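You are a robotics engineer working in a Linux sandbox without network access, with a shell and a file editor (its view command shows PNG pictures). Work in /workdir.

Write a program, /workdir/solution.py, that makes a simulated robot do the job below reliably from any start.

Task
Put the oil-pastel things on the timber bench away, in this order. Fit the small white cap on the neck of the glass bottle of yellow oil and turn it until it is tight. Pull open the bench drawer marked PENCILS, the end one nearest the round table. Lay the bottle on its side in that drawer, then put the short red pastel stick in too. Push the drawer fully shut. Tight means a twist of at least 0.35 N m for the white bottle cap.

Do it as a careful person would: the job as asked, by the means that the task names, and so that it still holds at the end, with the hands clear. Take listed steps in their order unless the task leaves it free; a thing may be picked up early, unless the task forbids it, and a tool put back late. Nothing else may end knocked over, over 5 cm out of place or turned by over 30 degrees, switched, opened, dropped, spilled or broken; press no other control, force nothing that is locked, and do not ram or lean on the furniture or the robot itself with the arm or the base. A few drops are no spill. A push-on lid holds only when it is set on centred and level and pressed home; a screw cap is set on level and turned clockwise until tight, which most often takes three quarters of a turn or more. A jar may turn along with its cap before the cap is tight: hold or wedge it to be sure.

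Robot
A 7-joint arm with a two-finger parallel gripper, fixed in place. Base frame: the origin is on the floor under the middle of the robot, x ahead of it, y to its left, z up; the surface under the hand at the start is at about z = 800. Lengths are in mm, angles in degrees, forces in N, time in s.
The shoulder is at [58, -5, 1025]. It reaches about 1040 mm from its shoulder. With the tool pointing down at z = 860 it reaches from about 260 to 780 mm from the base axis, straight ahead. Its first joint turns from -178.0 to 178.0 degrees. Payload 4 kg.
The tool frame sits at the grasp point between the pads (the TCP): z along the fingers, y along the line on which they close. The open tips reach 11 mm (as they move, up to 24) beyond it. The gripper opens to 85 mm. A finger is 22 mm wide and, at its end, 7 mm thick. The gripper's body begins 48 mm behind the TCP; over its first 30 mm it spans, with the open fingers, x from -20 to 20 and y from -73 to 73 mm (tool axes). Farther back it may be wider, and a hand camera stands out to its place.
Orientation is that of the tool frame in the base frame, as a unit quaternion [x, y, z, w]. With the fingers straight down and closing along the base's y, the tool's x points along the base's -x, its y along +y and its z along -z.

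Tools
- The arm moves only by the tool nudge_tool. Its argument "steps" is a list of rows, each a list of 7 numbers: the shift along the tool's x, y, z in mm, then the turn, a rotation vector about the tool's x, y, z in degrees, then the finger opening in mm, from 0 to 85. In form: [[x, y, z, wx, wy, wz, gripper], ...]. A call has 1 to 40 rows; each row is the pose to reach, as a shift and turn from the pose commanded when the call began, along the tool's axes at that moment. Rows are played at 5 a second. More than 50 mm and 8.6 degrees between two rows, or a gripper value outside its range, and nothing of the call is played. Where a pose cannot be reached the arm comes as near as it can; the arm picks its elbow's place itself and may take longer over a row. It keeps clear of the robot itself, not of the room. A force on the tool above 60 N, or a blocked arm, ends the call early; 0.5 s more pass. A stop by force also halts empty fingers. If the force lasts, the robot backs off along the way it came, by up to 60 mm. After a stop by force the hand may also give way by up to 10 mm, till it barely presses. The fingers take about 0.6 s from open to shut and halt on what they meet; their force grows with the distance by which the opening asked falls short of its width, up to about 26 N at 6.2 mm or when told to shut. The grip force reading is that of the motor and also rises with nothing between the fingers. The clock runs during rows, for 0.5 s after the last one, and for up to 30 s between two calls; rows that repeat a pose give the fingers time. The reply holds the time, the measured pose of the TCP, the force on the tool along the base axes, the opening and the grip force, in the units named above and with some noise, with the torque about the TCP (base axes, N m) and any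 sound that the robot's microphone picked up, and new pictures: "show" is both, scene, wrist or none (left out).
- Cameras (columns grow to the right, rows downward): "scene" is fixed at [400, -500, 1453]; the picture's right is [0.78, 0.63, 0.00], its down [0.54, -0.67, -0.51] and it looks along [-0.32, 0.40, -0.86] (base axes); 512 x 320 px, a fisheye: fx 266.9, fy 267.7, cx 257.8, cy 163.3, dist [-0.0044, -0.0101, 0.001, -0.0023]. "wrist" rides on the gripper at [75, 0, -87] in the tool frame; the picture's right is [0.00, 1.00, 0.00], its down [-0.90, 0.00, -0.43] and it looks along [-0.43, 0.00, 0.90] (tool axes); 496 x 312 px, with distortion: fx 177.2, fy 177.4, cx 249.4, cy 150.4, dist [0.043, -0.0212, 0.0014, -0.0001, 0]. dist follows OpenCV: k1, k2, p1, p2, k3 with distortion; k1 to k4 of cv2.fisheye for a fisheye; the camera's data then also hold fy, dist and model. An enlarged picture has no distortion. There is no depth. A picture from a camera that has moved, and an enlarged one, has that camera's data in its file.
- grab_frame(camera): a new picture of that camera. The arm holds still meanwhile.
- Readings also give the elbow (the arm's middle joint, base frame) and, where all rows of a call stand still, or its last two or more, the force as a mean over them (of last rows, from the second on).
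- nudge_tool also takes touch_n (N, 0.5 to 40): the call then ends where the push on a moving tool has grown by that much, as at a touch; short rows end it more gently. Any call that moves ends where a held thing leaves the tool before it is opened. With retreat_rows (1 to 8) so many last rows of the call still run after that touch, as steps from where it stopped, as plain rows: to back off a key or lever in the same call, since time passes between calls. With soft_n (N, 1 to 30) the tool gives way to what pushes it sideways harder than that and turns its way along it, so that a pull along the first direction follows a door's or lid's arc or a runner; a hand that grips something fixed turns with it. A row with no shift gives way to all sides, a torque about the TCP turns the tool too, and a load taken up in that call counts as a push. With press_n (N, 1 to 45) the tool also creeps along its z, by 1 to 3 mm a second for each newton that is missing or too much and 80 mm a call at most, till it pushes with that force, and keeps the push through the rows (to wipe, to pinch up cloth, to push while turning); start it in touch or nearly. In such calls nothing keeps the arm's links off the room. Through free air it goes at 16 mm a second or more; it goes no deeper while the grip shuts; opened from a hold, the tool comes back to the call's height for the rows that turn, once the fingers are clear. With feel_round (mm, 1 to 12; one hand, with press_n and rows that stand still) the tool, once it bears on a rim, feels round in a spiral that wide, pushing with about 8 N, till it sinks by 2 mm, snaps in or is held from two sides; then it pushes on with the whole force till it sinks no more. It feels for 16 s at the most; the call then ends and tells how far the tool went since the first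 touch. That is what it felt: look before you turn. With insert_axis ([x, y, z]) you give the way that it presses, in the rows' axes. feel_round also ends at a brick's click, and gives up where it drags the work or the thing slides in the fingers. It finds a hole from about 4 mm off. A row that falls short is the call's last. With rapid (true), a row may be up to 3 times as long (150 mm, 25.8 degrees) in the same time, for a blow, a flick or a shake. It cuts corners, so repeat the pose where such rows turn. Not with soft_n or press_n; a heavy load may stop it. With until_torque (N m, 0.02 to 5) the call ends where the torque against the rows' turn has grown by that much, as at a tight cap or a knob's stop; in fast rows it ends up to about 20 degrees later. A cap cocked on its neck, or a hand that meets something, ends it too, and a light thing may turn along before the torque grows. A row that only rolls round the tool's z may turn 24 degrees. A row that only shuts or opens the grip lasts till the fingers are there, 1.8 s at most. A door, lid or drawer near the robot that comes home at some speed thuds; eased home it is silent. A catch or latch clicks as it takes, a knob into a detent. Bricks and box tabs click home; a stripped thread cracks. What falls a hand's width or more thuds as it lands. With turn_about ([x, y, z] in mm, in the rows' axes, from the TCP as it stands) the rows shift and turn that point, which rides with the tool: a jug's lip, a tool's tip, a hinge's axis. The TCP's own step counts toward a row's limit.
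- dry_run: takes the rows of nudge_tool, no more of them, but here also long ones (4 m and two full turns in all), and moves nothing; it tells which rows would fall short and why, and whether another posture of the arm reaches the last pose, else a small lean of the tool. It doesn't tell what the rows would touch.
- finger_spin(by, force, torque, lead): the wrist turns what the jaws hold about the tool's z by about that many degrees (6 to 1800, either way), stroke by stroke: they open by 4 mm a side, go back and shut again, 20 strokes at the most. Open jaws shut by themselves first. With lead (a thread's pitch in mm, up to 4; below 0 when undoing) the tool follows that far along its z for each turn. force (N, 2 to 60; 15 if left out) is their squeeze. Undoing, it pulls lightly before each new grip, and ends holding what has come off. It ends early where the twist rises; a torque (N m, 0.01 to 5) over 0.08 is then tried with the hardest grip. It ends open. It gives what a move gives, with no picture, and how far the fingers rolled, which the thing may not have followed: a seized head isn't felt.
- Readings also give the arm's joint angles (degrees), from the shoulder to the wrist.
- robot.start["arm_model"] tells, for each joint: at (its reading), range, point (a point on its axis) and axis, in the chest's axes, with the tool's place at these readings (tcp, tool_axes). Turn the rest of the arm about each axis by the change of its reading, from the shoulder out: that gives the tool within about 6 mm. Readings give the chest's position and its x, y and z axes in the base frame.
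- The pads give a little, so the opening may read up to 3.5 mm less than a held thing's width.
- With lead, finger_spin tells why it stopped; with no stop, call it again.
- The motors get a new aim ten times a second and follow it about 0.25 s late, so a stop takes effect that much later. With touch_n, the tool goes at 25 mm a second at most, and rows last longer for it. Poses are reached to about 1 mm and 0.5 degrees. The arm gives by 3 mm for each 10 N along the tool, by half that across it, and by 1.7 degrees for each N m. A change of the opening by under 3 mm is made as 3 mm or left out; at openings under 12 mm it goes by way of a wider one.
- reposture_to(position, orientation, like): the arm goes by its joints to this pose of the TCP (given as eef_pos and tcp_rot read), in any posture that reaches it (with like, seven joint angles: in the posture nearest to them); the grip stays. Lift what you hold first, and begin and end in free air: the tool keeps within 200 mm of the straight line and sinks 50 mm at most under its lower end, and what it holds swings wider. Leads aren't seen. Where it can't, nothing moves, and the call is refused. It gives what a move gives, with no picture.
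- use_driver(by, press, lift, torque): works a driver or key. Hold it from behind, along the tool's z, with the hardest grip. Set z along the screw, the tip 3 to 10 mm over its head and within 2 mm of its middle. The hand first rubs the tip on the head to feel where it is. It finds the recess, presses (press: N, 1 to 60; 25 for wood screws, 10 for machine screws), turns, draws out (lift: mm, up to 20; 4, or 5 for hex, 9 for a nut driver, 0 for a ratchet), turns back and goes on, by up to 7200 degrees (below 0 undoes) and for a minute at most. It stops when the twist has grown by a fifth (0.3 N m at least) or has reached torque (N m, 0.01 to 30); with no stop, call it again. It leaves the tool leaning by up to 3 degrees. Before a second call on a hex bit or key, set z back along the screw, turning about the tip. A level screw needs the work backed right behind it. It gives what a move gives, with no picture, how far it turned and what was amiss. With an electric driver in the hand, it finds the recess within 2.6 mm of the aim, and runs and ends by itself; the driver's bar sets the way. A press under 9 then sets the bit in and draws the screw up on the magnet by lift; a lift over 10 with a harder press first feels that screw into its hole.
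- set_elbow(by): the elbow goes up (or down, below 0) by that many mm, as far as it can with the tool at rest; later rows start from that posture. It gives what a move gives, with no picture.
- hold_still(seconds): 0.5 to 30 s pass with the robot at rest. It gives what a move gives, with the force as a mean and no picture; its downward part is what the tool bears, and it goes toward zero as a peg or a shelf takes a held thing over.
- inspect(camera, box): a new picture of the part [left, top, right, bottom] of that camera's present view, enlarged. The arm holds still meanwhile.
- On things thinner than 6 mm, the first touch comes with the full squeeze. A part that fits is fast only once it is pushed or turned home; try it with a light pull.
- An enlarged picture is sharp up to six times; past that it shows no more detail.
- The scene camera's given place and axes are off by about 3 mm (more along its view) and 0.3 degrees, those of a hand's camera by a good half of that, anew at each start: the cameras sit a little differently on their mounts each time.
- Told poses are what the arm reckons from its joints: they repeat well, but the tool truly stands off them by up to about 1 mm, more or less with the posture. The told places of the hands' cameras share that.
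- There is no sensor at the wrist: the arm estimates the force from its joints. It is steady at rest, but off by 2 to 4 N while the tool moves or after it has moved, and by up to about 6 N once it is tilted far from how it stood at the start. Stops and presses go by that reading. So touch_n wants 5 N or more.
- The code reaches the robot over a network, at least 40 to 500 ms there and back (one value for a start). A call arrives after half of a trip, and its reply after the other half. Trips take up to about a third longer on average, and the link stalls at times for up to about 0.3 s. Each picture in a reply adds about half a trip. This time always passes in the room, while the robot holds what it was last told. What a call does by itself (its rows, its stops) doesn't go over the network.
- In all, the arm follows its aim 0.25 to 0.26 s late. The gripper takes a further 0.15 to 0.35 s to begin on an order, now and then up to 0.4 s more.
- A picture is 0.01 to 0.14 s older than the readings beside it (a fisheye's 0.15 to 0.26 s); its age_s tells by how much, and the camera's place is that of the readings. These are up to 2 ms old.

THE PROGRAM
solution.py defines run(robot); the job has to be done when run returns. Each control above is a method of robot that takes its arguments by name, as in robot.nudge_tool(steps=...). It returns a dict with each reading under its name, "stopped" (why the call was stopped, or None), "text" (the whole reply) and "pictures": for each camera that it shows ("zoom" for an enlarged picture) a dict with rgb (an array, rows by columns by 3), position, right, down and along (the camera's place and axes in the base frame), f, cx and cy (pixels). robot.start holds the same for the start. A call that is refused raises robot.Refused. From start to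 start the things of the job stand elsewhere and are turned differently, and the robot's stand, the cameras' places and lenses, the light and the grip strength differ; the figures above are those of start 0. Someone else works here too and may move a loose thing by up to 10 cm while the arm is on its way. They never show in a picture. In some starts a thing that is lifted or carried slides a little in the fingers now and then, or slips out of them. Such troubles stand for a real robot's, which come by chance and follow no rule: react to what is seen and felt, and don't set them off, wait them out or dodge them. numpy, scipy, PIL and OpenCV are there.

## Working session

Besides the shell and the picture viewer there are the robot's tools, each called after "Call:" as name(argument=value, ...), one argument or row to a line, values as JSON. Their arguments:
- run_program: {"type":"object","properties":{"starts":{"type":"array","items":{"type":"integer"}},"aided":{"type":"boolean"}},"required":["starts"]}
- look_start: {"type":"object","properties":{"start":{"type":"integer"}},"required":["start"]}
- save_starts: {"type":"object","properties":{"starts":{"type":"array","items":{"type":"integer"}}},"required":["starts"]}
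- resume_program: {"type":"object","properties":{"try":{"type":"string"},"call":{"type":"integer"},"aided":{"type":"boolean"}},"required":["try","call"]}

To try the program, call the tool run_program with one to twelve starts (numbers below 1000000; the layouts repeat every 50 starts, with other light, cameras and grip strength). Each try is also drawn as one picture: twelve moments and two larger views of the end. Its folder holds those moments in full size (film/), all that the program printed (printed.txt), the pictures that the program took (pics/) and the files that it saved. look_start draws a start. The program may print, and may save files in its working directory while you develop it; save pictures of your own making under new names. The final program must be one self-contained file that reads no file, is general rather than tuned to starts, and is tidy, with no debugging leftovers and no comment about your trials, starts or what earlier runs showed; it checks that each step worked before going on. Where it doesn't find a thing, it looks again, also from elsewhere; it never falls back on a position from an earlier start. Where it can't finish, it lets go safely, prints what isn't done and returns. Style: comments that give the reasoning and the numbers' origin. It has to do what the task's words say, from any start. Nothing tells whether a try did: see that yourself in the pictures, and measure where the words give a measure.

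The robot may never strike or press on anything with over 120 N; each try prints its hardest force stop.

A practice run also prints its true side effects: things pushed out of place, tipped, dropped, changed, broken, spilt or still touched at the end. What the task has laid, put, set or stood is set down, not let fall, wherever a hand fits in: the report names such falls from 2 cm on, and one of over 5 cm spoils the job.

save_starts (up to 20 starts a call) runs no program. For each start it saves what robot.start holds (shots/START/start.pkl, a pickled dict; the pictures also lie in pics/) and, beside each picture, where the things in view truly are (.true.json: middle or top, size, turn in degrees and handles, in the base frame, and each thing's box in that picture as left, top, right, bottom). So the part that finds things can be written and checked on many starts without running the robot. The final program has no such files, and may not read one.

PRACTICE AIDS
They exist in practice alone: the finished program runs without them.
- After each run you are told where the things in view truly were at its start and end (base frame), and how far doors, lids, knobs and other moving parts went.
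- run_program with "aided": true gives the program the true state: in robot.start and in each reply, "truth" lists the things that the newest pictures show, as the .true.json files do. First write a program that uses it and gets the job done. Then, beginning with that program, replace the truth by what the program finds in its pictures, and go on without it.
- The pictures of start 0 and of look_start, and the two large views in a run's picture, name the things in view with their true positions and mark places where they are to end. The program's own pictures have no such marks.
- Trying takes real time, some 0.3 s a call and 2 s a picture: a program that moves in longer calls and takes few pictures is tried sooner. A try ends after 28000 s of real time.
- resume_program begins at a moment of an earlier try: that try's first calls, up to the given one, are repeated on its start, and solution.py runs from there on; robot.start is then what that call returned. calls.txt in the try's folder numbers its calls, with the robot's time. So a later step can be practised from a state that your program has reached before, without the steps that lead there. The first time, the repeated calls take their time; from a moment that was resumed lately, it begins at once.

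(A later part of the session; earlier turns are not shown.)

```bash
cd /workdir; ls dev dev/parts runs | head -80; cat dev/parts/a_head.py
```

```text
dev:
e1.py
e2.py
e3.py
e4.py
fake.py
kin.py
m1.py
mont.py
parts
pq.sh
pr.sh
show.py
summ.py
t1.py
t2.py
t3.py
t4.py
t5.py
truth.py
xlib.py

dev/parts:
a_head.py
b_plan.py
c0_thing.py
d_job.py

runs:
002_start1
004_start0
005_start15
006_start15
007_start15
008_start15
009_start0
010_start0
"""Cap the oil bottle, then put it and the red pastel away in the PENCILS drawer.

Everything is found with the wrist camera, because the scene camera need not
show the bench at all.  Lengths are in mm, angles in degrees, forces in N.
Poses are 4 x 4 matrices in the base frame.
"""
import itertools
from collections import namedtuple

import cv2
import numpy as np
from scipy.spatial.transform import Rotation

# The furniture, measured in wrist pictures.  Bench frame: origin on the floor
# under the top's front corner at the round table's end (the left one for who
# faces the drawers), x into the bench, y to the left.
BENCH_Z = 800.0
BENCH_LENGTH, BENCH_DEPTH = 1900.0, 850.0
DRAWER_Y = -280.0                 # middle of the end drawer, the PENCILS one
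HANDLE_X, HANDLE_Z = -25.0, 690.0
HANDLE_LENGTH, HANDLE_WIDTH = 110.0, 10.0
FRONT_X, FRONT_THICKNESS, FRONT_HALF_WIDTH = 15.0, 18.0, 164.0
DRAWER_HALF_WIDTH, DRAWER_FLOOR_Z, DRAWER_TOP_Z = 141.0, 638.0, 756.0

# The things, measured likewise; heights count from their foot.
CAP_RADIUS, CAP_HEIGHT = 17.0, 22.0
BOTTLE_RADIUS, BOTTLE_HEIGHT = 29.0, 143.0
CAPPED_HEIGHT = 147.0
BOTTLE_GRIP_HEIGHT = 62.0         # about its centre of mass, so it hangs level
PASTEL_LENGTH, PASTEL_WIDTH = 64.0, 12.0

UP = np.array([0.0, 0.0, 1.0])


class Stuck(Exception):
    """A step can't be finished."""


# ---------------------------------------------------------------- geometry

def unit(vector):
    return vector / np.linalg.norm(vector, axis=-1, keepdims=True)


def level(heading):
    """The horizontal unit vector with that heading."""
    angle = np.radians(heading)
    return np.array([np.cos(angle), np.sin(angle), 0.0])


def heading_of(vector):
    return np.degrees(np.arctan2(vector[1], vector[0]))


def wrapped(angle, period=360.0):
    return (angle + period / 2) % period - period / 2


def at_height(point, z):
    return np.array([point[0], point[1], z], float)


def apart(a, b):
    """Horizontal distance."""
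    return np.hypot(a[0] - b[0], a[1] - b[1])


def turn(axis, angle):
    return Rotation.from_euler(axis, angle, degrees=True).as_matrix()


def make_pose(position, rotation):
    pose = np.eye(4)
    pose[:3, :3], pose[:3, 3] = rotation, position
    return pose


def tool_pose(position, heading, pitch, roll=0.0):
    """The fingers point along heading, pitch below the horizontal.  Without
    roll they close horizontally and the camera rides on top."""
    z = level(heading) * np.cos(np.radians(pitch)) - UP * np.sin(np.radians(pitch))
    y = level(heading - 90)
    return make_pose(position, np.column_stack([np.cross(y, z), y, z]) @ turn("z", roll))


def placed(pose, position):
    return make_pose(position, pose[:3, :3])


def shifted(pose, offset):
    return placed(pose, pose[:3, 3] + offset)


def raised_to(pose, z):
    return placed(pose, at_height(pose[:3, 3], z))


def backed(pose, distance):
    return shifted(pose, -distance * pose[:3, 2])


def rolled(pose, angle):
    return make_pose(pose[:3, 3], pose[:3, :3] @ turn("z", angle))


def to_base(frame, points):
    return np.asarray(points, float) @ frame[:3, :3].T + frame[:3, 3]


def to_local(frame, points):
    return (np.asarray(points, float) - frame[:3, 3]) @ frame[:3, :3]


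# Obstacles are functions that give each point's distance from them.

def box(frame, low, high):
    middle, half = np.add(high, low) / 2, np.subtract(high, low) / 2

    def distance(points):
        beyond = np.abs(to_local(frame, points) - middle) - half
        return np.linalg.norm(np.maximum(beyond, 0), axis=-1) + np.minimum(beyond.max(axis=-1), 0)
    return distance


def rod(start, end, radius):
    start, span = np.asarray(start, float), np.subtract(end, start)

    def distance(points):
        part = np.clip((points - start) @ span / (span @ span), 0, 1)
        return np.linalg.norm(points - start - part[..., None] * span, axis=-1) - radius
    return distance


def distance_from(obstacles, points):
    return np.min([obstacle(points) for obstacle in obstacles], axis=0)
```

```bash
cd /workdir; cat dev/parts/b_plan.py dev/parts/c0_thing.py
```

```text
# ---------------------------------------------------------------- planning

# The robot's own stand, measured in pictures.  The arm doesn't avoid it by
# itself, and the plate is as high as the drawer.
PLATE = box(np.eye(4), (-88, -132, 700), (162, 215, 740))
STAND = [PLATE,
         rod((0, 0, 0), (0, 0, 700), 75),                 # pedestal
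         rod((-55, 165, 740), (-55, 165, 1500), 25),      # camera mast
         rod((-50, 165, 1545), (-10, 150, 1545), 65)]     # its head

WRIST_BEHIND_TCP = 309.5          # from robot.start["arm_model"]
WRIST_REACH = (255.0, 727.0)      # from the shoulder, with the elbow 4+ deg off its ends

Plan = namedtuple("Plan", "poses cost note", defaults=(0.0, None))


def hand_spheres(opening):
    """Rows of x, y, z, radius in the tool frame that cover the hand, but for
    the finger tips, which are meant to come close to things."""
    half = opening / 2
    spheres = [(0, 0, -250, 48), (0, 0, -200, 46), (0, 0, -155, 44), (0, 0, -112, 42), (0, 0, -76, 30),
               (80, 0, -98, 22), (55, 0, -120, 20)]       # the last two: camera and bracket
    for side in (-1, 1):
        spheres += [(56, side * 28, -160, 26), (0, side * (41 + 0.25 * half), -72, 22),
                    (0, side * (18 + 0.85 * half), -40, 17), (0, side * (4 + half), -10, 12)]
    return np.array(spheres, float)


class Planner:
    """The arm's kinematics, and the choice of a way and a posture for a move."""

    def __init__(self, start):
        model = start["arm_model"]
        chest = make_pose(start["chest position"], np.array(start["chest axes"]).T)
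        self.zero = np.array(model["at"])
        self.low, self.high = np.array(model["range"], float).T
        self.points = to_base(chest, model["point"])
        self.axes = unit(np.array(model["axis"]) @ chest[:3, :3].T)
        self.tool = chest @ make_pose(model["tcp"], np.array(model["tool_axes"]).T)
        self.shoulder = at_height(self.points[0], self.points[1][2])
        self.column = rod(at_height(self.shoulder, 740), self.shoulder, 65)

    def forward(self, joints):
        """Tool poses, and the joints' points and axes, for many postures at once."""
        angles = np.radians(joints - self.zero)[..., None, None]
        moved = np.tile(np.eye(4), (len(joints), 1, 1))
        points, axes = np.empty((2, len(joints), 7, 3))
        for j, (point, axis) in enumerate(zip(self.points, self.axes)):
            rotation = moved[:, :3, :3]
            points[:, j], axes[:, j] = rotation @ point + moved[:, :3, 3], rotation @ axis
            skew = np.cross(np.eye(3), axis)
            rotation = rotation @ (np.eye(3) + np.sin(angles[:, j]) * skew
                                   + (1 - np.cos(angles[:, j])) * (skew @ skew))
            moved[:, :3, :3], moved[:, :3, 3] = rotation, points[:, j] - rotation @ point
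        return moved @ self.tool, points, axes

    def solve(self, targets, joints, rounds):
        """Least-motion inverse kinematics, which is how the arm itself follows
        rows.  Gives the joints and the error left (1 degree counts as 5 mm)."""
        lever = 300.0
        for left in range(rounds, -1, -1):
            poses, points, axes = self.forward(joints)
            twist = Rotation.from_matrix(targets[:, :3, :3] @ poses[:, :3, :3].transpose(0, 2, 1))
            error = np.hstack([targets[:, :3, 3] - poses[:, :3, 3], lever * twist.as_rotvec()])
            if left == 0 or np.abs(error).max() < 0.3:
                return joints, np.linalg.norm(error, axis=1)
            rates = np.concatenate([np.cross(axes, poses[:, None, :3, 3] - points), lever * axes], axis=2)
            damped = rates.transpose(0, 2, 1) @ rates + 100 * np.eye(6)
            step = np.degrees(rates @ np.linalg.solve(damped, error[..., None]))[..., 0]
            joints = joints + step * np.minimum(1, 25 / (np.abs(step).max(axis=1, keepdims=True) + 1e-9))

    def hand_clearance(self, poses, obstacles, opening):
        spheres = hand_spheres(opening)
        centres = spheres[:, :3] @ np.swapaxes(poses[..., :3, :3], -1, -2) + poses[..., None, :3, 3]
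        return (distance_from(obstacles + STAND + [self.column], centres) - spheres[:, 3]).min(axis=-1)

    def clearance(self, joints, obstacles, opening):
        """The least gap that the arm leaves.  Its links, some 45 mm in radius,
        count as thicker because their place is only predicted."""
        poses, points, _ = self.forward(joints)
        shoulder, elbow, wrist = points[:, 1, None], points[:, 3, None], points[:, 5, None]
        upper = shoulder + np.linspace(0.3, 1, 8)[:, None] * (elbow - shoulder)
        fore = elbow + np.linspace(0.2, 1, 5)[:, None] * (wrist - elbow)
        links = distance_from(obstacles + STAND, np.concatenate([upper, fore], axis=1)).min(axis=1)
        links = np.minimum(links, self.column(fore).min(axis=1))
        return np.minimum(links - 72, self.hand_clearance(poses, obstacles, opening))

    def joint_room(self, joints):
        return np.minimum(joints - self.low, self.high - joints).min(axis=-1)

    def within_reach(self, poses):
        wrists = poses[..., :3, 3] - WRIST_BEHIND_TCP * poses[..., :3, 2]
        reach = np.linalg.norm(wrists - self.shoulder, axis=-1)
        return (reach > WRIST_REACH[0]) & (reach < WRIST_REACH[1])

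    def admits(self, poses, obstacles, opening):
        """A quick test of single poses that leaves the arm's links aside."""
        poses = np.asarray(poses)
        return self.within_reach(poses) & (self.hand_clearance(poses, obstacles, opening) > 4)

    def postures(self, targets):
        """Ten postures for each pose: five places of the elbow, the wrist bent either way."""
        swings = np.tile([0.0, -15, 15, -35, 35], len(targets))
        owner = np.repeat(np.arange(len(targets)), 5)
        wrists = targets[owner, :3, 3] - WRIST_BEHIND_TCP * targets[owner, :3, 2] - self.shoulder
        seeds = np.tile([0.0, 45, 0, 80, 0, 60, 0], (len(owner), 1))
        seeds[:, 0], seeds[:, 2] = heading_of(wrists.T) + swings, 2 * swings
        joints, error = self.solve(targets[owner], seeds, 40)
        flipped = joints * [1, 1, 1, 1, 1, -1, 1] + [0, 0, 0, 0, 180, 0, 180]
        joints = wrapped(np.vstack([joints, flipped]))
        good = (np.tile(error, 2) < 1) & (self.joint_room(joints) > 3)
        return joints[good], np.tile(owner, 2)[good]

    def choose(self, plans, obstacles, opening, now, stay=False):
        """The best of some plans and the posture to begin it in, or None.

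        A plan is a chain of poses joined by straight moves.  Each is played
        through from each posture (with stay: from the present one alone), and
        is rated by the least room it leaves to obstacles and joint ends.
        """
        if not plans:
            return None
        fit = self.admits([plan.poses for plan in plans], obstacles, opening).all(axis=1)
        plans = sorted(itertools.compress(plans, fit), key=lambda plan: plan.cost)
        for first in range(0, min(len(plans), 600), 100):
            batch = plans[first:first + 100]
            chains = np.array([plan.poses for plan in batch])
            if stay:
                starts, owner = np.tile(now, (len(batch), 1)), np.arange(len(batch))
                chains = np.concatenate([self.forward(starts)[0][:, None], chains], axis=1)
            else:
                starts, owner = self.postures(chains[:, 0])
            room = self.play(chains[owner], starts, obstacles, opening)
            if (room > 0).any():
                effort = 0.02 * np.abs(starts - now).max(axis=1) + 0.04 * np.abs(starts[:, 2])
                rating = room - effort - np.array([plan.cost for plan in batch])[owner]
                best = np.argmax(np.where(room > 0, rating, -np.inf))
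                return batch[owner[best]], starts[best]
        return None

    def play(self, chains, joints, obstacles, opening):
        """The least room along each chain, up to 25; 0 where it can't be followed."""
        room, joints = np.full(len(chains), 25.0), joints.copy()
        for leg in range(chains.shape[1] - 1):
            begin, end = chains[:, leg], chains[:, leg + 1]
            shift = end[:, :3, 3] - begin[:, :3, 3]
            twist = Rotation.from_matrix(end[:, :3, :3] @ begin[:, :3, :3].transpose(0, 2, 1)).as_rotvec()
            steps = 1 + int(max(np.linalg.norm(shift, axis=1).max(initial=0) / 35,
                                np.degrees(np.linalg.norm(twist, axis=1).max(initial=0)) / 12))
            for part in np.linspace(0, 1, steps + 1)[1:]:
                live = np.flatnonzero(room > 0)
                if not len(live):
                    return room
                targets = begin[live]
                targets[:, :3, 3] += part * shift[live]
                targets[:, :3, :3] = Rotation.from_rotvec(part * twist[live]).as_matrix() @ targets[:, :3, :3]
                reached, error = self.solve(targets, joints[live], 4)
                here = np.minimum(self.clearance(reached, obstacles, opening) - 3,
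                                  2 * (self.joint_room(reached) - 5))
                # A leap of the joints means a singular posture on the way.
                smooth = (error < 2) & (np.abs(reached - joints[live]).max(axis=1) < 35)
                room[live], joints[live] = np.where(smooth, np.minimum(room[live], here), 0), reached
        return room

    def route(self, now, goal, obstacles, opening):
        """Postures to pass from now to goal: straight if that is clear, else by one more."""
        need = min(15, self.clearance(np.array([now, goal]), obstacles, opening).min() - 3)

        def clear(a, b):
            steps = np.linspace(a, b, 2 + int(np.abs(b - a).max() / 4))
            return self.clearance(steps, obstacles, opening).min() >= need
        if clear(now, goal):
            return [goal]
        random = np.random.default_rng(0)
        spread = random.normal(size=(600, 7)) * random.uniform(5, 50, size=(600, 1))
        vias = np.clip((now + goal) / 2 + spread, self.low + 8, self.high - 8)
        vias = vias[self.clearance(vias, obstacles, opening) > need + 10]
        for via in sorted(vias, key=lambda q: np.linalg.norm(q - now) + np.linalg.norm(q - goal)):
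            if clear(now, via) and clear(via, goal):
                return [via, goal]
        raise Stuck("the arm has no clear way")


# ---------------------------------------------------------------- moving

class Hand:
    """The robot's calls, in terms of base-frame poses."""

    def __init__(self, robot):
        self.robot = robot
        self.planner = Planner(robot.start)
        self.reading = robot.start
        self.opening = 85.0

    @property
    def pose(self):
        return make_pose(self.reading["eef_pos"], Rotation.from_quat(self.reading["tcp_rot"]).as_matrix())

    @property
    def position(self):
        return np.array(self.reading["eef_pos"])

    @property
    def joints(self):
        return np.array(self.reading["joint angles"])

    @property
    def width(self):
        return self.reading["grip_width"]

    def play(self, rows, **options):
        """Play rows of shift and turn; tells whether they ran to their end."""
        steps = [[*map(float, row), float(self.opening)] for row in rows]
        self.reading = self.robot.nudge_tool(steps=steps, **options)
        return not self.reading["stopped"]

    def move(self, target, speed=200.0, spin=40.0, **options):
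        """Go straight to a pose, easing in and out; speeds are the peaks, per second."""
        relative = np.linalg.inv(self.pose) @ target
        whole = np.r_[relative[:3, 3], Rotation.from_matrix(relative[:3, :3]).as_rotvec(degrees=True)]
        # Rows come 5 a second; a cosine ramp peaks at pi / 2 times its mean speed.
        count = 1 + int(5 * np.pi / 2 * max(np.linalg.norm(whole[:3]) / speed, np.linalg.norm(whole[3:]) / spin))
        if count > 40:
            halfway = self.pose @ make_pose(whole[:3] / 2, Rotation.from_rotvec(whole[3:] / 2, degrees=True).as_matrix())
            return self.move(halfway, speed, spin, **options) and self.move(target, speed, spin, **options)
        return self.play(np.outer((1 - np.cos(np.pi * np.arange(1, count + 1) / count)) / 2, whole), **options)

    def go(self, *targets, **options):
        """Moves through free air, which have to arrive."""
        for target in targets:
            if not self.move(target, **options) or np.linalg.norm(self.position - target[:3, 3]) > 12:
                raise Stuck("the arm didn't get where it was sent")

    def settle(self, target):
        """A move ends some 1 mm off, differently each time; so try again until it is close."""
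        for _ in range(4):
            self.go(target)
            if np.linalg.norm(self.position - target[:3, 3]) < 0.9:
                return

    def feel(self, target, force=6.0, speed=20.0):
        """Creep toward a pose; tells whether something was touched on the way."""
        relative = np.linalg.inv(self.pose) @ target
        whole = np.r_[relative[:3, 3], Rotation.from_matrix(relative[:3, :3]).as_rotvec(degrees=True)]
        count = min(40, 1 + int(5 * np.linalg.norm(whole[:3]) / speed))
        return not self.play(np.outer(np.arange(1, count + 1) / count, whole), touch_n=force)

    def grip(self, opening):
        """Open or shut the fingers and wait for them; gives their width."""
        self.opening = opening
        self.play(np.zeros((3, 6)))
        return self.width

    def travel(self, goal, obstacles):
        """Go by the joints to a posture."""
        for posture in self.planner.route(self.joints, goal, obstacles, self.opening):
            self.reposture(posture)

    def reposture(self, goal, splits=4):
        """The robot picks another, unchecked way when the tool would stray far
        from the straight line or sink, so such moves are made in halves."""
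        if np.abs(goal - self.joints).max() < 1:
            return
        poses = self.planner.forward(np.linspace(self.joints, goal, 15))[0]
        path = poses[:, :3, 3]
        strays = np.linalg.norm(path - np.linspace(path[0], path[-1], 15), axis=1).max() > 140
        sinks = path[:, 2].min() < min(path[0, 2], path[-1, 2]) - 35
        if not (strays or sinks) or not splits:
            try:
                self.reading = self.robot.reposture_to(
                    position=path[-1].tolist(), like=goal.tolist(),
                    orientation=Rotation.from_matrix(poses[-1, :3, :3]).as_quat().tolist())
            except self.robot.Refused:
                if not splits:
                    raise Stuck("the arm found no way to its next posture")
            else:
                if self.reading["stopped"]:
                    raise Stuck("the arm was stopped on its way")
                return
        self.reposture((self.joints + goal) / 2, splits - 1)
        self.reposture(goal, splits - 1)


# ---------------------------------------------------------------- seeing

CAMERA_IN_TOOL = np.array([75.0, 0.0, -87.0])


class Thing(namedtuple("Thing", "name middle heading lying capped", defaults=(0.0, False, False))):
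    """A loose thing; the heading of one that lies is that from its foot to its top."""

    @property
    def radius(self):
        return {"cap": CAP_RADIUS, "bottle": BOTTLE_RADIUS, "pastel": PASTEL_WIDTH / 2}[self.name]

    @property
    def length(self):
        bottle = CAPPED_HEIGHT if self.capped else BOTTLE_HEIGHT
        return {"cap": CAP_HEIGHT, "bottle": bottle, "pastel": PASTEL_LENGTH}[self.name]

    @property
    def floor(self):
        """The height of what it rests on."""
        return self.middle[2] - (self.radius if self.lying else self.length / 2)

    @property
    def footprint(self):
        return max(self.length / 2, self.radius) if self.lying else self.radius

    def ends(self):
        """The ends of a rod of the thing's radius that about covers it."""
        half = max(self.length / 2 - self.radius / 2, 1) * (level(self.heading) if self.lying else UP)
        return self.middle - half, self.middle + half

    def turn_to(self, other):
        if not self.lying:
            return 0.0
        return wrapped(other.heading - self.heading, 180 if self.name == "pastel" else 360)

    def change_to(self, other):
        """How far it has moved at the most, to lie as the other does."""
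        if other.lying != self.lying:
            return np.inf
        return np.linalg.norm(other.middle - self.middle) + np.radians(abs(self.turn_to(other))) * self.footprint

    def carry_along(self, pose, other):
        """A pose that is to the other as the given one is to this."""
        rotation = turn("z", self.turn_to(other))
        return make_pose(other.middle + rotation @ (pose[:3, 3] - self.middle), rotation @ pose[:3, :3])
```

```bash
cd /workdir; cat dev/parts/d_job.py
```

```text
# ---------------------------------------------------------------- the job

HOVER_Z = 1020.0                  # the finger tips pass 40 mm over the bottle
CAP_CARRY_Z = 995.0               # the held cap's rim passes 25 mm over the neck
TOP_DOWN_REACH = (480.0, 650.0)   # from the shoulder, for the upright hand at those heights
PULL = (200.0, 270.0)             # less leaves no room for bottle and hand, more isn't needed
FINGER_TIP, FINGER_HALF_WIDTH = 24.0, 11.0
STANDOFF = {"cap": 70.0, "pastel": 70.0, "bottle": 100.0}

# The bottle stands on the bench with nothing but friction to keep it from
# turning along: 0.012 N m for each newton that bears on it, as read from the
# wrist torque.  So the cap is pressed down hard for the last of the turn.
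TIGHT = 0.35
RUN_DOWN_PRESS, TIGHTEN_PRESS = 10.0, 38.0
RUN_DOWN_TURN = 260.0             # the cap seats about 245 degrees after it is set on


class Slipped(Exception):
    """What was carried has left the fingers."""


def pinch_pose(thing, heading, pitch, roll=0.0):
    """A grasp of a low thing: the lowest corner of the shut fingers ends
    2.5 mm over what the thing lies on, beside the thing's middle."""
    sin, cos = np.sin(np.radians(pitch)), np.cos(np.radians(pitch))
    position = at_height(thing.middle, thing.floor + 2.5 + FINGER_TIP * sin + FINGER_HALF_WIDTH * cos)
    return tool_pose(position - FINGER_HALF_WIDTH * cos * level(heading), heading, pitch, roll)


class Job:
    def __init__(self, robot):
        self.hand = Hand(robot)
        self.planner = self.hand.planner
        self.eyes = Eyes(robot)
        self.bench = None             # the bench frame, once it is found
        self.things = {}              # where each was last seen
        self.shut_handle = None       # the middle of the handle with the drawer shut
        self.pulled = 0.0
        self.capped = False

    # ---- what is where

    @property
    def inward(self):
        """The heading in which the drawer shuts."""
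        return heading_of(self.bench[:3, 0])

    def reach(self, point):
        return apart(point, self.planner.shoulder)

    def bearing(self, point):
        return heading_of(point - self.planner.shoulder)

    def drawer_parts(self, pulled):
        frame = self.bench @ make_pose((-pulled, DRAWER_Y, 0), np.eye(3))
        inner, low = FRONT_X + FRONT_THICKNESS, DRAWER_FLOOR_Z - 10
        return [box(frame, (FRONT_X, -FRONT_HALF_WIDTH, low), (inner, FRONT_HALF_WIDTH, DRAWER_TOP_Z)),
                box(frame, (inner, -DRAWER_HALF_WIDTH - 14, low), (400, -DRAWER_HALF_WIDTH, 745)),
                box(frame, (inner, DRAWER_HALF_WIDTH, low), (400, DRAWER_HALF_WIDTH + 14, 745))]

    def obstacles(self, but=None, drawer=True):
        """The furniture, and all loose things but the one that is handled."""
        found = [box(self.bench, (0, -BENCH_LENGTH, 0), (BENCH_DEPTH, 0, BENCH_Z)),
                 box(self.bench, (325, -BENCH_LENGTH, 0), (BENCH_DEPTH, -460, 820)),     # canvases
                 box(self.bench, (530, -BENCH_LENGTH, 0), (BENCH_DEPTH, -460, 880)),     # boards
                 box(self.bench, (480, -BENCH_LENGTH, 0), (BENCH_DEPTH, -950, 1080)),    # paint bottles
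                 box(self.bench, (-100, 230, 0), (2000, 2000, 900))]                     # chairs, round table
        if drawer and self.pulled > 0:
            found += self.drawer_parts(self.pulled)
        for name, thing in self.things.items():
            if name != but:
                found.append(rod(*thing.ends(), thing.radius + (8 if name == "bottle" else 0)))
        return found

    def travel(self, posture):
        """Change posture high over the bench, where it doesn't matter what was moved on it."""
        if self.bench is None:
            below = box(np.eye(4), (-2000, -2000, 0), (2000, 2000, 900))
            obstacles = [below]
        else:
            obstacles = self.obstacles() + [box(self.bench, (0, -BENCH_LENGTH, 0), (BENCH_DEPTH, 0, 975))]
        self.hand.travel(posture, obstacles)

    def hover(self, pose, z=HOVER_Z):
        """A pose high over another, drawn toward the robot as far as the arm needs."""
        pose = raised_to(pose, max(z, pose[2, 3]))
        wrist = backed(pose, WRIST_BEHIND_TCP)[:3, 3] - self.planner.shoulder
        excess = np.hypot(*wrist[:2]) - np.sqrt(max((WRIST_REACH[1] - 25) ** 2 - wrist[2] ** 2, 0))
        return shifted(pose, -max(excess, 0) * level(heading_of(wrist)))

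    def way_in(self, grasp, standoff):
        near = backed(grasp, standoff)
        return [self.hover(near), near, grasp]

    def way_out(self, pose, standoff):
        return self.way_in(pose, standoff)[::-1]

    def choose(self, plans, but=None, opening=85.0, stay=False, drawer=True):
        return self.planner.choose(plans, self.obstacles(but, drawer), opening, self.hand.joints, stay)

    # ---- looking

    def find_bench(self):
        """Look round from above; the robot may stand at any side of the corner."""
        pictures = []
        side = 1 if self.bearing(self.hand.position) > 0 else -1
        for bearings, height in (((60, 0, -60), 1200), ((-85, -30, 30, 85), 1130)):
            for bearing in side * np.array(bearings):
                position = at_height(self.planner.shoulder + 460 * level(bearing), height)
                plans = [Plan([tool_pose(position, bearing, 56)] * 2)]
                choice = self.planner.choose(plans, [], self.hand.opening, self.hand.joints)
                if choice:
                    self.travel(choice[1])
                    pictures.append(self.eyes.view())
            self.bench = self.eyes.find_bench(pictures)
            if self.bench is not None:
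                return
        raise Stuck("the bench wasn't found")

    def look_from_above(self, target, side=0.0, height=430.0):
        """Put the camera over the near side of a point, with that point well above the fingers in its picture."""
        plans = []
        for slant, swing in itertools.product((20, 28, 36, 44, 12), (0, -15, 15)):
            heading = self.bearing(target) + side + swing
            # The camera looks 25.5 degrees under the fingers' line; the point is to lie 14 over its axis.
            pose = tool_pose(np.zeros(3), heading, 90 - slant + 14 - 25.5)
            camera = target + height * (UP - np.tan(np.radians(slant)) * level(heading))
            pose = placed(pose, camera - pose[:3, :3] @ CAMERA_IN_TOOL)
            plans.append(Plan([pose] * 2, 0.3 * abs(slant - 20) + 0.2 * abs(swing)))
        choice = self.choose(plans)
        if choice:
            self.travel(choice[1])
        return bool(choice)

    def search(self, names):
        """Look for things all over the bench's end, from one place after another."""
        missing = set(names)
        for name in missing:
            self.things.pop(name, None)
        for x, y, side in ((250, -260, 0), (250, -400, 35), (250, -130, -35), (130, -300, -20), (400, -250, 20)):
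            if self.look_from_above(to_base(self.bench, (x, y, BENCH_Z)), side):
                self.things.update(self.eyes.search_bench(self.bench, missing, self.capped, self.things))
                missing -= set(self.things)
            if not missing:
                return
        raise Stuck("not found: " + ", ".join(sorted(missing)))

    def look_again(self, name):
        """See a thing anew from where the hand is; gives how far it is from where it was."""
        before = self.things[name]
        seen = self.eyes.find_near(before, self.bench)
        if seen is None:
            del self.things[name]
            return np.inf
        self.things[name] = seen
        return before.change_to(seen)

    def need(self, *names):
        missing = [name for name in names if name not in self.things]
        if missing:
            self.search(missing)

    # ---- picking up and setting down

    def pick(self, name, choice, opening, widths):
        """Play a plan's first three poses and take hold of the thing.

        It is looked at again from each, since someone may have moved it.  Gives the
        grasp as it was made, or None, with the hand back up, if it didn't work.
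        """
        plan, posture = choice
        high, near, grasp = plan.poses[:3]
        planned = self.things[name]
        self.travel(posture)
        self.hand.opening = opening
        self.look_again(name)
        if name not in self.things or planned.change_to(self.things[name]) > 25:
            return None
        near = planned.carry_along(near, self.things[name])
        self.hand.go(near)
        self.look_again(name)
        if name in self.things and planned.change_to(self.things[name]) < 30:
            grasp = planned.carry_along(grasp, self.things[name])
            near = backed(grasp, STANDOFF[name])
            self.hand.go(near, backed(grasp, 0.55 * STANDOFF[name]), speed=100)
            if self.look_again(name) < 8 and not self.hand.feel(grasp, speed=25):
                self.hand.settle(grasp)
                if widths[0] < self.hand.grip(0) < widths[1]:
                    return self.hand.pose
                self.hand.grip(opening)
        self.hand.go(near, high)
        return None

    def carry(self, *poses, **options):
        width = self.hand.width
        for pose in poses:
            arrived = self.hand.move(pose, **options)
            if self.hand.width < width - 5 or "left" in str(self.hand.reading["stopped"]):
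                raise Slipped()
            if not arrived:
                raise Stuck("the arm was stopped while carrying")

    def set_down(self, pose, opening):
        """Lower what is held until it bears, also if it slid in the fingers, and let go."""
        if not self.hand.feel(shifted(pose, -12 * UP), speed=12):
            raise Stuck("nothing was felt under the held thing")
        self.hand.grip(opening)

    def free_spots(self, name):
        """Places on the bench that the upright hand reaches, away from the edges and the other things."""
        grid = [(x, y, BENCH_Z) for x in range(60, 460, 25) for y in range(-640, -55, 25) if x < 250 or y > -400]
        spots = []
        for spot in to_base(self.bench, grid):
            gap = min([apart(spot, thing.middle) for other, thing in self.things.items() if other != name] + [170])
            if TOP_DOWN_REACH[0] + 20 < self.reach(spot) < TOP_DOWN_REACH[1] - 15 and gap > 95:
                cost = (0.03 * abs(self.reach(spot) - 585) + 0.02 * apart(spot, self.things[name].middle)
                        + 0.1 * (170 - gap) + 0.05 * max(0, 100 - np.abs(to_local(self.bench, spot)[:2]).min()))
                spots.append((cost, spot))
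        return sorted(spots, key=lambda entry: entry[0])

    def bring_near(self, name):
        """Move a thing to where the upright hand reaches it.  It is carried just
        over the bench, and higher only where something lies in the way."""
        thing = self.things[name]
        others = [rod(*other.ends(), other.radius) for key, other in self.things.items() if key != name]
        routes = []
        for cost, spot in self.free_spots(name):
            track = np.linspace(at_height(thing.middle, BENCH_Z + 10), spot + 10 * UP, 20)
            free = not others or distance_from(others, track).min() > thing.footprint + 15
            routes.append((cost + (0 if free else 15), spot, 8.0 if free else 34.0))
        plans = []
        for (cost, spot, lift), grasp in itertools.product(sorted(routes, key=lambda r: r[0])[:24:2], self.grasps(name)):
            for swing in (0, -30, 30):
                rotation = turn("z", wrapped(self.bearing(spot) - self.bearing(thing.middle)) + swing)
                offset = grasp.poses[0][:3, 3] - at_height(thing.middle, BENCH_Z)
                end = make_pose(spot + rotation @ offset, rotation @ grasp.poses[0][:3, :3])
                poses = (self.way_in(grasp.poses[0], STANDOFF[name])
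                         + [shifted(end, lift * UP)] + self.way_out(end, STANDOFF[name]))
                plans.append(Plan(poses, cost + grasp.cost + 0.05 * abs(swing), (grasp.note, spot, lift)))
        choice = self.choose(plans, but=name)
        if choice is None:
            raise Stuck(f"the {name} is out of reach")
        (opening, widths), spot, lift = choice[0].note
        grasp = self.pick(name, choice, opening, widths)
        if grasp is None:
            return
        over, end, back, high = choice[0].poses[3:]
        self.carry(shifted(grasp, lift * UP), speed=60)
        self.carry(over, speed=110, spin=25)
        self.set_down(end, opening)
        self.things[name] = thing._replace(middle=at_height(spot, thing.middle[2]),
                                           heading=thing.heading + heading_of(end[:3, 1]) - heading_of(grasp[:3, 1]))
        self.hand.go(back, speed=120)
        self.hand.go(high)

    def grasps(self, name):
        """Ways to take a thing, each a plan of one pose with the opening to come
        with and the widths that tell a good hold."""
        thing = self.things[name]
        bearing = self.bearing(thing.middle)
        found = []
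        if name == "bottle":
            # From the side, so that a quarter turn lays it down with the hand above it.
            for pitch, swing in itertools.product((15, 22, 29), range(-75, 76, 15)):
                middle = at_height(thing.middle, thing.floor + BOTTLE_GRIP_HEIGHT)
                pose = backed(tool_pose(middle, bearing + swing, pitch), 3)
                found.append(Plan([pose], 0.06 * abs(swing) + 0.2 * abs(pitch - 22), (85.0, (52, 63))))
        elif name == "cap":
            for pitch, swing in itertools.product((80, 70, 60, 50, 40), range(-90, 91, 30)):
                found.append(Plan([pinch_pose(thing, bearing + swing, pitch)],
                                  0.15 * (90 - pitch) + 0.03 * abs(swing), (65.0, (30, 38))))
        else:
            for pitch in (80, 70, 60, 50, 40, 32, 25):
                for heading in thing.heading + np.array([0, 90, 180, 270]):
                    by_ends = abs(wrapped(heading - thing.heading, 180)) > 45
                    # Fingers that close across the stick turn it straight, so they may come askew.
                    for skew in (0,) if by_ends else (0, -15, 15, -30, 30, -45, 45):
                        swing = abs(wrapped(heading + skew - bearing))
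                        if swing < 100:
                            found.append(Plan([pinch_pose(thing, heading + skew, pitch)],
                                              0.15 * (90 - pitch) + 0.02 * swing + 0.25 * abs(skew) + 5 * by_ends,
                                              (85.0, (58, 68)) if by_ends else (55.0 + 0.6 * abs(skew), (7, 17))))
        poses = [plan.poses[0] for plan in found]
        return list(itertools.compress(found, self.planner.admits(poses, self.obstacles(name), 85.0)))

    def repeat(self, step, name):
        """Try a step until it tells that it is done."""
        for _ in range(10):
            try:
                if step():
                    return
            except Slipped:
                self.recover()
        raise Stuck(f"{name} kept going wrong")

    def recover(self):
        """After a slip: clear off, and forget where the things were."""
        self.hand.grip(85)
        self.hand.go(*self.way_out(self.hand.pose, 90)[1:])
        self.things.clear()

    # ---- step 1: the cap

    def fit_for_capping(self, bottle):
        x, y, _ = to_local(self.bench, bottle.middle)
        return TOP_DOWN_REACH[0] - 40 < self.reach(bottle.middle) < TOP_DOWN_REACH[1] and x > 42 and y < -42

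    def capping_plans(self):
        cap, bottle = self.things["cap"], self.things["bottle"]
        plans = []
        for roll, more in itertools.product(range(-180, 180, 20), (0, -60, -120)):
            grasp = pinch_pose(cap, self.bearing(cap.middle), 90, roll)
            over = placed(rolled(grasp, more), at_height(bottle.middle, CAP_CARRY_Z))
            poses = self.way_in(grasp, STANDOFF["cap"]) + [backed(grasp, 40), self.hover(grasp, CAP_CARRY_Z), over]
            for stroke in (180, 300):
                turns = [rolled(over, stroke * part / 3) for part in (1, 2, 3)]
                plans.append(Plan(poses + turns, 0.02 * abs(more) + 0.04 * (300 - stroke), stroke))
        return plans

    def cap_bottle(self):
        self.need("bottle", "cap", "pastel")
        if not self.fit_for_capping(self.things["bottle"]):
            self.bring_near("bottle")
            return False
        choice = self.choose(self.capping_plans(), but="cap", opening=65.0)
        if choice is None:
            crowded = apart(self.things["cap"].middle, self.things["bottle"].middle) < 90
            self.bring_near("bottle" if crowded else "cap")
            return False
        grasp = self.pick("cap", choice, 65.0, (30, 38))
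        if grasp is None:
            return False
        lifted, high, over = choice[0].poses[3:6]
        self.carry(lifted, high, over)
        del self.things["cap"]
        self.look_again("bottle")
        self.set_cap_on()
        self.screw_cap(choice[0].note)
        self.capped = True
        self.things["bottle"] = self.things["bottle"]._replace(capped=True)
        self.hand.grip(65)
        self.hand.go(self.hover(self.hand.pose))
        return True

    def set_cap_on(self):
        pose = self.hand.pose
        upright = tool_pose(np.zeros(3), heading_of(pose[:3, 0]), 90)
        offset = self.eyes.held_cap(pose)
        target = placed(upright, at_height(self.things["bottle"].middle, BENCH_Z + BOTTLE_HEIGHT + 33) - at_height(upright[:3, :3] @ offset, 0))
        self.hand.settle(target)
        self.hand.feel(shifted(target, -28 * UP), speed=12)
        self.hand.play(np.zeros((5, 6)), press_n=RUN_DOWN_PRESS)

    def twist(self, angle, press, speed):
        count = int(np.ceil(5 * abs(angle) / speed))
        self.hand.play(np.outer(np.arange(1, count + 1) / count, [0, 0, 0, 0, 0, angle]), press_n=press)
        return self.hand.reading["moment"][2]

    def regrip_cap(self, back):
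        pose = self.hand.pose
        self.hand.grip(52)
        self.hand.go(shifted(pose, 2 * UP))
        count = int(np.ceil(back / 15))
        self.hand.play(np.outer(np.arange(1, count + 1) / count, [0, 0, 0, 0, 0, -back]))
        self.hand.settle(rolled(pose, -back))
        self.hand.grip(0)

    def screw_cap(self, stroke):
        first = min(stroke, RUN_DOWN_TURN)
        self.twist(first, RUN_DOWN_PRESS, 45)
        self.regrip_cap(180)
        if first < RUN_DOWN_TURN:
            self.twist(RUN_DOWN_TURN - first, RUN_DOWN_PRESS, 45)
        self.hand.play(np.zeros((8, 6)), press_n=TIGHTEN_PRESS)
        for _ in range(4):
            self.twist(18, TIGHTEN_PRESS, 15)

    # ---- steps 2 and 5: the drawer

    def handle_plans(self, now, then):
        """Take the bar between a finger above and one below, from the front and
        above, and slide the drawer from one opening to another."""
        out = -self.bench[:3, 0]
        plans = []
        for pitch, swing, roll in itertools.product((20, 30, 40), (0, -15, 15, -30, 30), (-90, 90)):
            grasp = tool_pose(self.shut_handle + now * out, self.inward, pitch, roll)
            # The bar lies in the pads' plane however the hand swings about its closing line.
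            # It is held 11 mm from the tips, which so stay clear of the drawer's front.
            grasp = backed(make_pose(grasp[:3, 3], grasp[:3, :3] @ turn("y", swing)), 11)
            poses = self.way_in(grasp, 80) + self.way_out(shifted(grasp, (then - now) * out), 60)
            plans.append(Plan(poses, 0.12 * abs(swing) + 0.1 * abs(pitch - 35)))
        return plans

    def longest_pull(self):
        """How far the drawer can come out before it nears the robot's own plate."""
        edge = np.linspace((FRONT_X, DRAWER_Y - FRONT_HALF_WIDTH, 720), (FRONT_X, DRAWER_Y + FRONT_HALF_WIDTH, 720), 34)
        for pull in np.arange(PULL[0], PULL[1], 5):
            if PLATE(to_base(self.bench, edge - (pull + 5, 0, 0))).min() < 18:
                return pull
        return PULL[1]

    def take_handle(self, choice):
        plan, posture = choice
        high, near, grasp = plan.poses[:3]
        self.travel(posture)
        self.hand.opening = 36.0
        self.hand.go(near)
        expected = self.shut_handle - self.pulled * self.bench[:3, 0]
        seen = self.eyes.find_handle(self.bench, expected)
        if seen is not None:
            grasp = shifted(grasp, seen - expected)
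            self.hand.go(backed(grasp, 40))
            if not self.hand.feel(grasp, speed=25) and 5 < self.hand.grip(0) < 16:
                return seen
            self.hand.grip(36)
        self.hand.go(near, high)
        return None

    def open_drawer(self):
        self.shut_handle = to_base(self.bench, (HANDLE_X, DRAWER_Y, HANDLE_Z))
        for pull in np.arange(self.longest_pull(), PULL[0] - 1, -20):
            choice = self.choose(self.handle_plans(self.pulled, pull), opening=36.0, drawer=False)
            if choice:
                break
        else:
            raise Stuck("the drawer's handle is out of reach")
        seen = self.take_handle(choice)
        if seen is None:
            return False
        begin = self.hand.pose
        self.hand.move(shifted(begin, (self.pulled - pull) * self.bench[:3, 0]), speed=110, soft_n=10)
        self.pulled += (begin[:3, 3] - self.hand.position) @ self.bench[:3, 0]
        self.hand.grip(36)
        self.hand.go(*self.way_out(self.hand.pose, 60)[1:])
        return self.pulled > pull - 15

    def shut_drawer(self):
        choice = self.choose(self.handle_plans(self.pulled, 0), opening=36.0, drawer=False)
        if choice is None:
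            raise Stuck("the drawer's handle is out of reach")
        seen = self.take_handle(choice)
        if seen is None:
            return False
        home = shifted(self.hand.pose, self.pulled * self.bench[:3, 0])
        self.hand.move(shifted(home, -15 * self.bench[:3, 0]), speed=90, soft_n=10)
        touched = self.hand.feel(shifted(home, 12 * self.bench[:3, 0]), force=12, speed=12)
        self.pulled = max(0, (home[:3, 3] - self.hand.position) @ self.bench[:3, 0])
        self.hand.grip(36)
        self.hand.go(*self.way_out(self.hand.pose, 60)[1:])
        return touched and self.pulled < 5

    # ---- steps 3 and 4: into the drawer

    def drawer_spots(self, margin):
        """Points on the floor of the drawer's open part."""
        front = FRONT_X + FRONT_THICKNESS - self.pulled
        grid = itertools.product(np.linspace(front + margin, -margin, 7),
                                 DRAWER_Y + np.linspace(margin - DRAWER_HALF_WIDTH, DRAWER_HALF_WIDTH - margin, 9),
                                 [DRAWER_FLOOR_Z])
        return to_base(self.bench, list(grid))

    def laying_poses(self, pitch):
        """Tool poses that have the bottle, taken with that pitch, lying in the drawer."""
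        walls = self.obstacles("bottle")
        found = []
        for spot, swing in itertools.product(self.drawer_spots(48), range(0, 360, 30)):
            heading = self.inward + swing
            middle = spot + BOTTLE_RADIUS * UP
            axis = middle + np.outer((29 - BOTTLE_GRIP_HEIGHT, 45, CAPPED_HEIGHT - BOTTLE_GRIP_HEIGHT - 17), level(heading))
            # The foot's rim stands out 12 mm more than a ball would.
            gap = (distance_from(walls, axis) - (BOTTLE_RADIUS + 6, BOTTLE_RADIUS, CAP_RADIUS + 7)).min()
            if gap > 10:
                # Along the drawer it doesn't roll when that is shut; at one side it leaves room for the pastel.
                aside = abs(to_local(self.bench, middle)[1] - DRAWER_Y)
                cost = 0.1 * abs(wrapped(swing, 180)) + 0.5 * max(0, 25 - gap) + 0.1 * abs(aside - 60)
                found.append(Plan([backed(tool_pose(middle, heading, 90 + pitch), 3)], cost, heading))
        poses = np.array([[plan.poses[0], raised_to(plan.poses[0], 895)] for plan in found]).reshape(-1, 2, 4, 4)
        fit = self.planner.admits(poses, walls, 85.0).all(axis=1)
        return sorted(itertools.compress(found, fit), key=lambda plan: plan.cost)

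    def bottle_plans(self):
        lays = {pitch: self.laying_poses(pitch) for pitch in (15, 22, 29)}
        plans = []
        for grasp in self.grasps("bottle"):
            begin = grasp.poses[0]
            heading, pitch = heading_of(begin[:3, 2]), round(np.degrees(np.arcsin(-begin[2, 2])))
            for lay in lays[pitch][:30]:
                end = lay.poses[0]
                lifted, over = shifted(begin, 35 * UP), raised_to(end, 895)
                short = wrapped(lay.note - heading)
                for change in (short, short - np.copysign(360, short)):
                    if abs(change) < 215:
                        turning = [tool_pose(lifted[:3, 3] + part * (over[:3, 3] - lifted[:3, 3]),
                                             heading + part ** 2 * change, pitch + 90 * np.sin(np.pi / 2 * part))
                                   for part in (0.25, 0.5, 0.75)]
                        poses = self.way_in(begin, STANDOFF["bottle"]) + [lifted, *turning, over, end, over, self.hover(over)]
                        plans.append(Plan(poses, grasp.cost + lay.cost + 0.02 * abs(change), (grasp.note, lay.note)))
        return plans

    def lay_bottle(self):
        self.need("bottle")
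        choice = self.choose(self.bottle_plans(), but="bottle")
        if choice is None:
            self.bring_near("bottle")
            return False
        (opening, widths), heading = choice[0].note
        if self.pick("bottle", choice, opening, widths) is None:
            return False
        *way, end, over, high = choice[0].poses[3:]
        self.carry(*way, shifted(end, 20 * UP))
        self.set_down(end, 85)
        middle = backed(end, -3)[:3, 3] + (CAPPED_HEIGHT / 2 - BOTTLE_GRIP_HEIGHT) * level(heading)
        self.things["bottle"] = Thing("bottle", middle, heading, lying=True, capped=True)
        self.hand.go(shifted(end, 70 * UP), speed=100)
        self.hand.go(over, high)
        self.look_again("bottle")
        return True

    def pastel_plans(self):
        pastel = self.things["pastel"]
        obstacles = self.obstacles("pastel")
        plans = []
        for pitch in (90, 75, 60):
            ends = []
            for spot, heading in itertools.product(self.drawer_spots(45), self.inward + np.arange(0, 360, 30)):
                lying = pastel._replace(middle=spot + PASTEL_WIDTH / 2 * UP, heading=heading)
                gap = distance_from(obstacles, np.linspace(*lying.ends(), 5)).min()
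                if gap > 28:
                    ends.append(Plan([pinch_pose(lying, heading, pitch)], 0.2 * max(0, 60 - gap), lying))
            poses = np.array([[end.poses[0], raised_to(end.poses[0], 870)] for end in ends]).reshape(-1, 2, 4, 4)
            ends = sorted(itertools.compress(ends, self.planner.admits(poses, obstacles, 55.0).all(axis=1)),
                          key=lambda plan: plan.cost)
            for heading, end in itertools.product((pastel.heading, pastel.heading + 180), ends[:80]):
                grasp = pinch_pose(pastel, heading, pitch)
                over = raised_to(end.poses[0], 870)
                poses = self.way_in(grasp, STANDOFF["pastel"]) + [raised_to(grasp, 860), over, end.poses[0], over, self.hover(over)]
                change = abs(wrapped(end.note.heading - heading))
                plans.append(Plan(poses, end.cost + 0.2 * (90 - pitch) + 0.02 * change, end.note))
        return plans

    def put_pastel(self):
        self.need("pastel")
        choice = self.choose(self.pastel_plans(), but="pastel", opening=55.0)
        if choice is None:
            self.bring_near("pastel")
            return False
        if self.pick("pastel", choice, 55.0, (7, 17)) is None:
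            return False
        *way, end, over, high = choice[0].poses[3:]
        self.carry(*way, shifted(end, 15 * UP))
        self.set_down(end, 35)
        self.things["pastel"] = choice[0].note
        self.hand.go(shifted(end, 70 * UP))
        self.look_again("pastel")
        self.hand.go(over, high)
        return True


def run(robot):
    job = Job(robot)
    steps = [("capping the bottle", job.cap_bottle), ("opening the drawer", job.open_drawer),
             ("laying the bottle in the drawer", job.lay_bottle), ("putting the pastel in", job.put_pastel),
             ("shutting the drawer", job.shut_drawer)]
    try:
        job.find_bench()
        while steps:
            job.repeat(steps[0][1], steps[0][0])
            steps.pop(0)
    except (Stuck, robot.Refused) as trouble:
        print(f"Stopped: {trouble}. Not done: {', '.join(name for name, _ in steps)}.")
```

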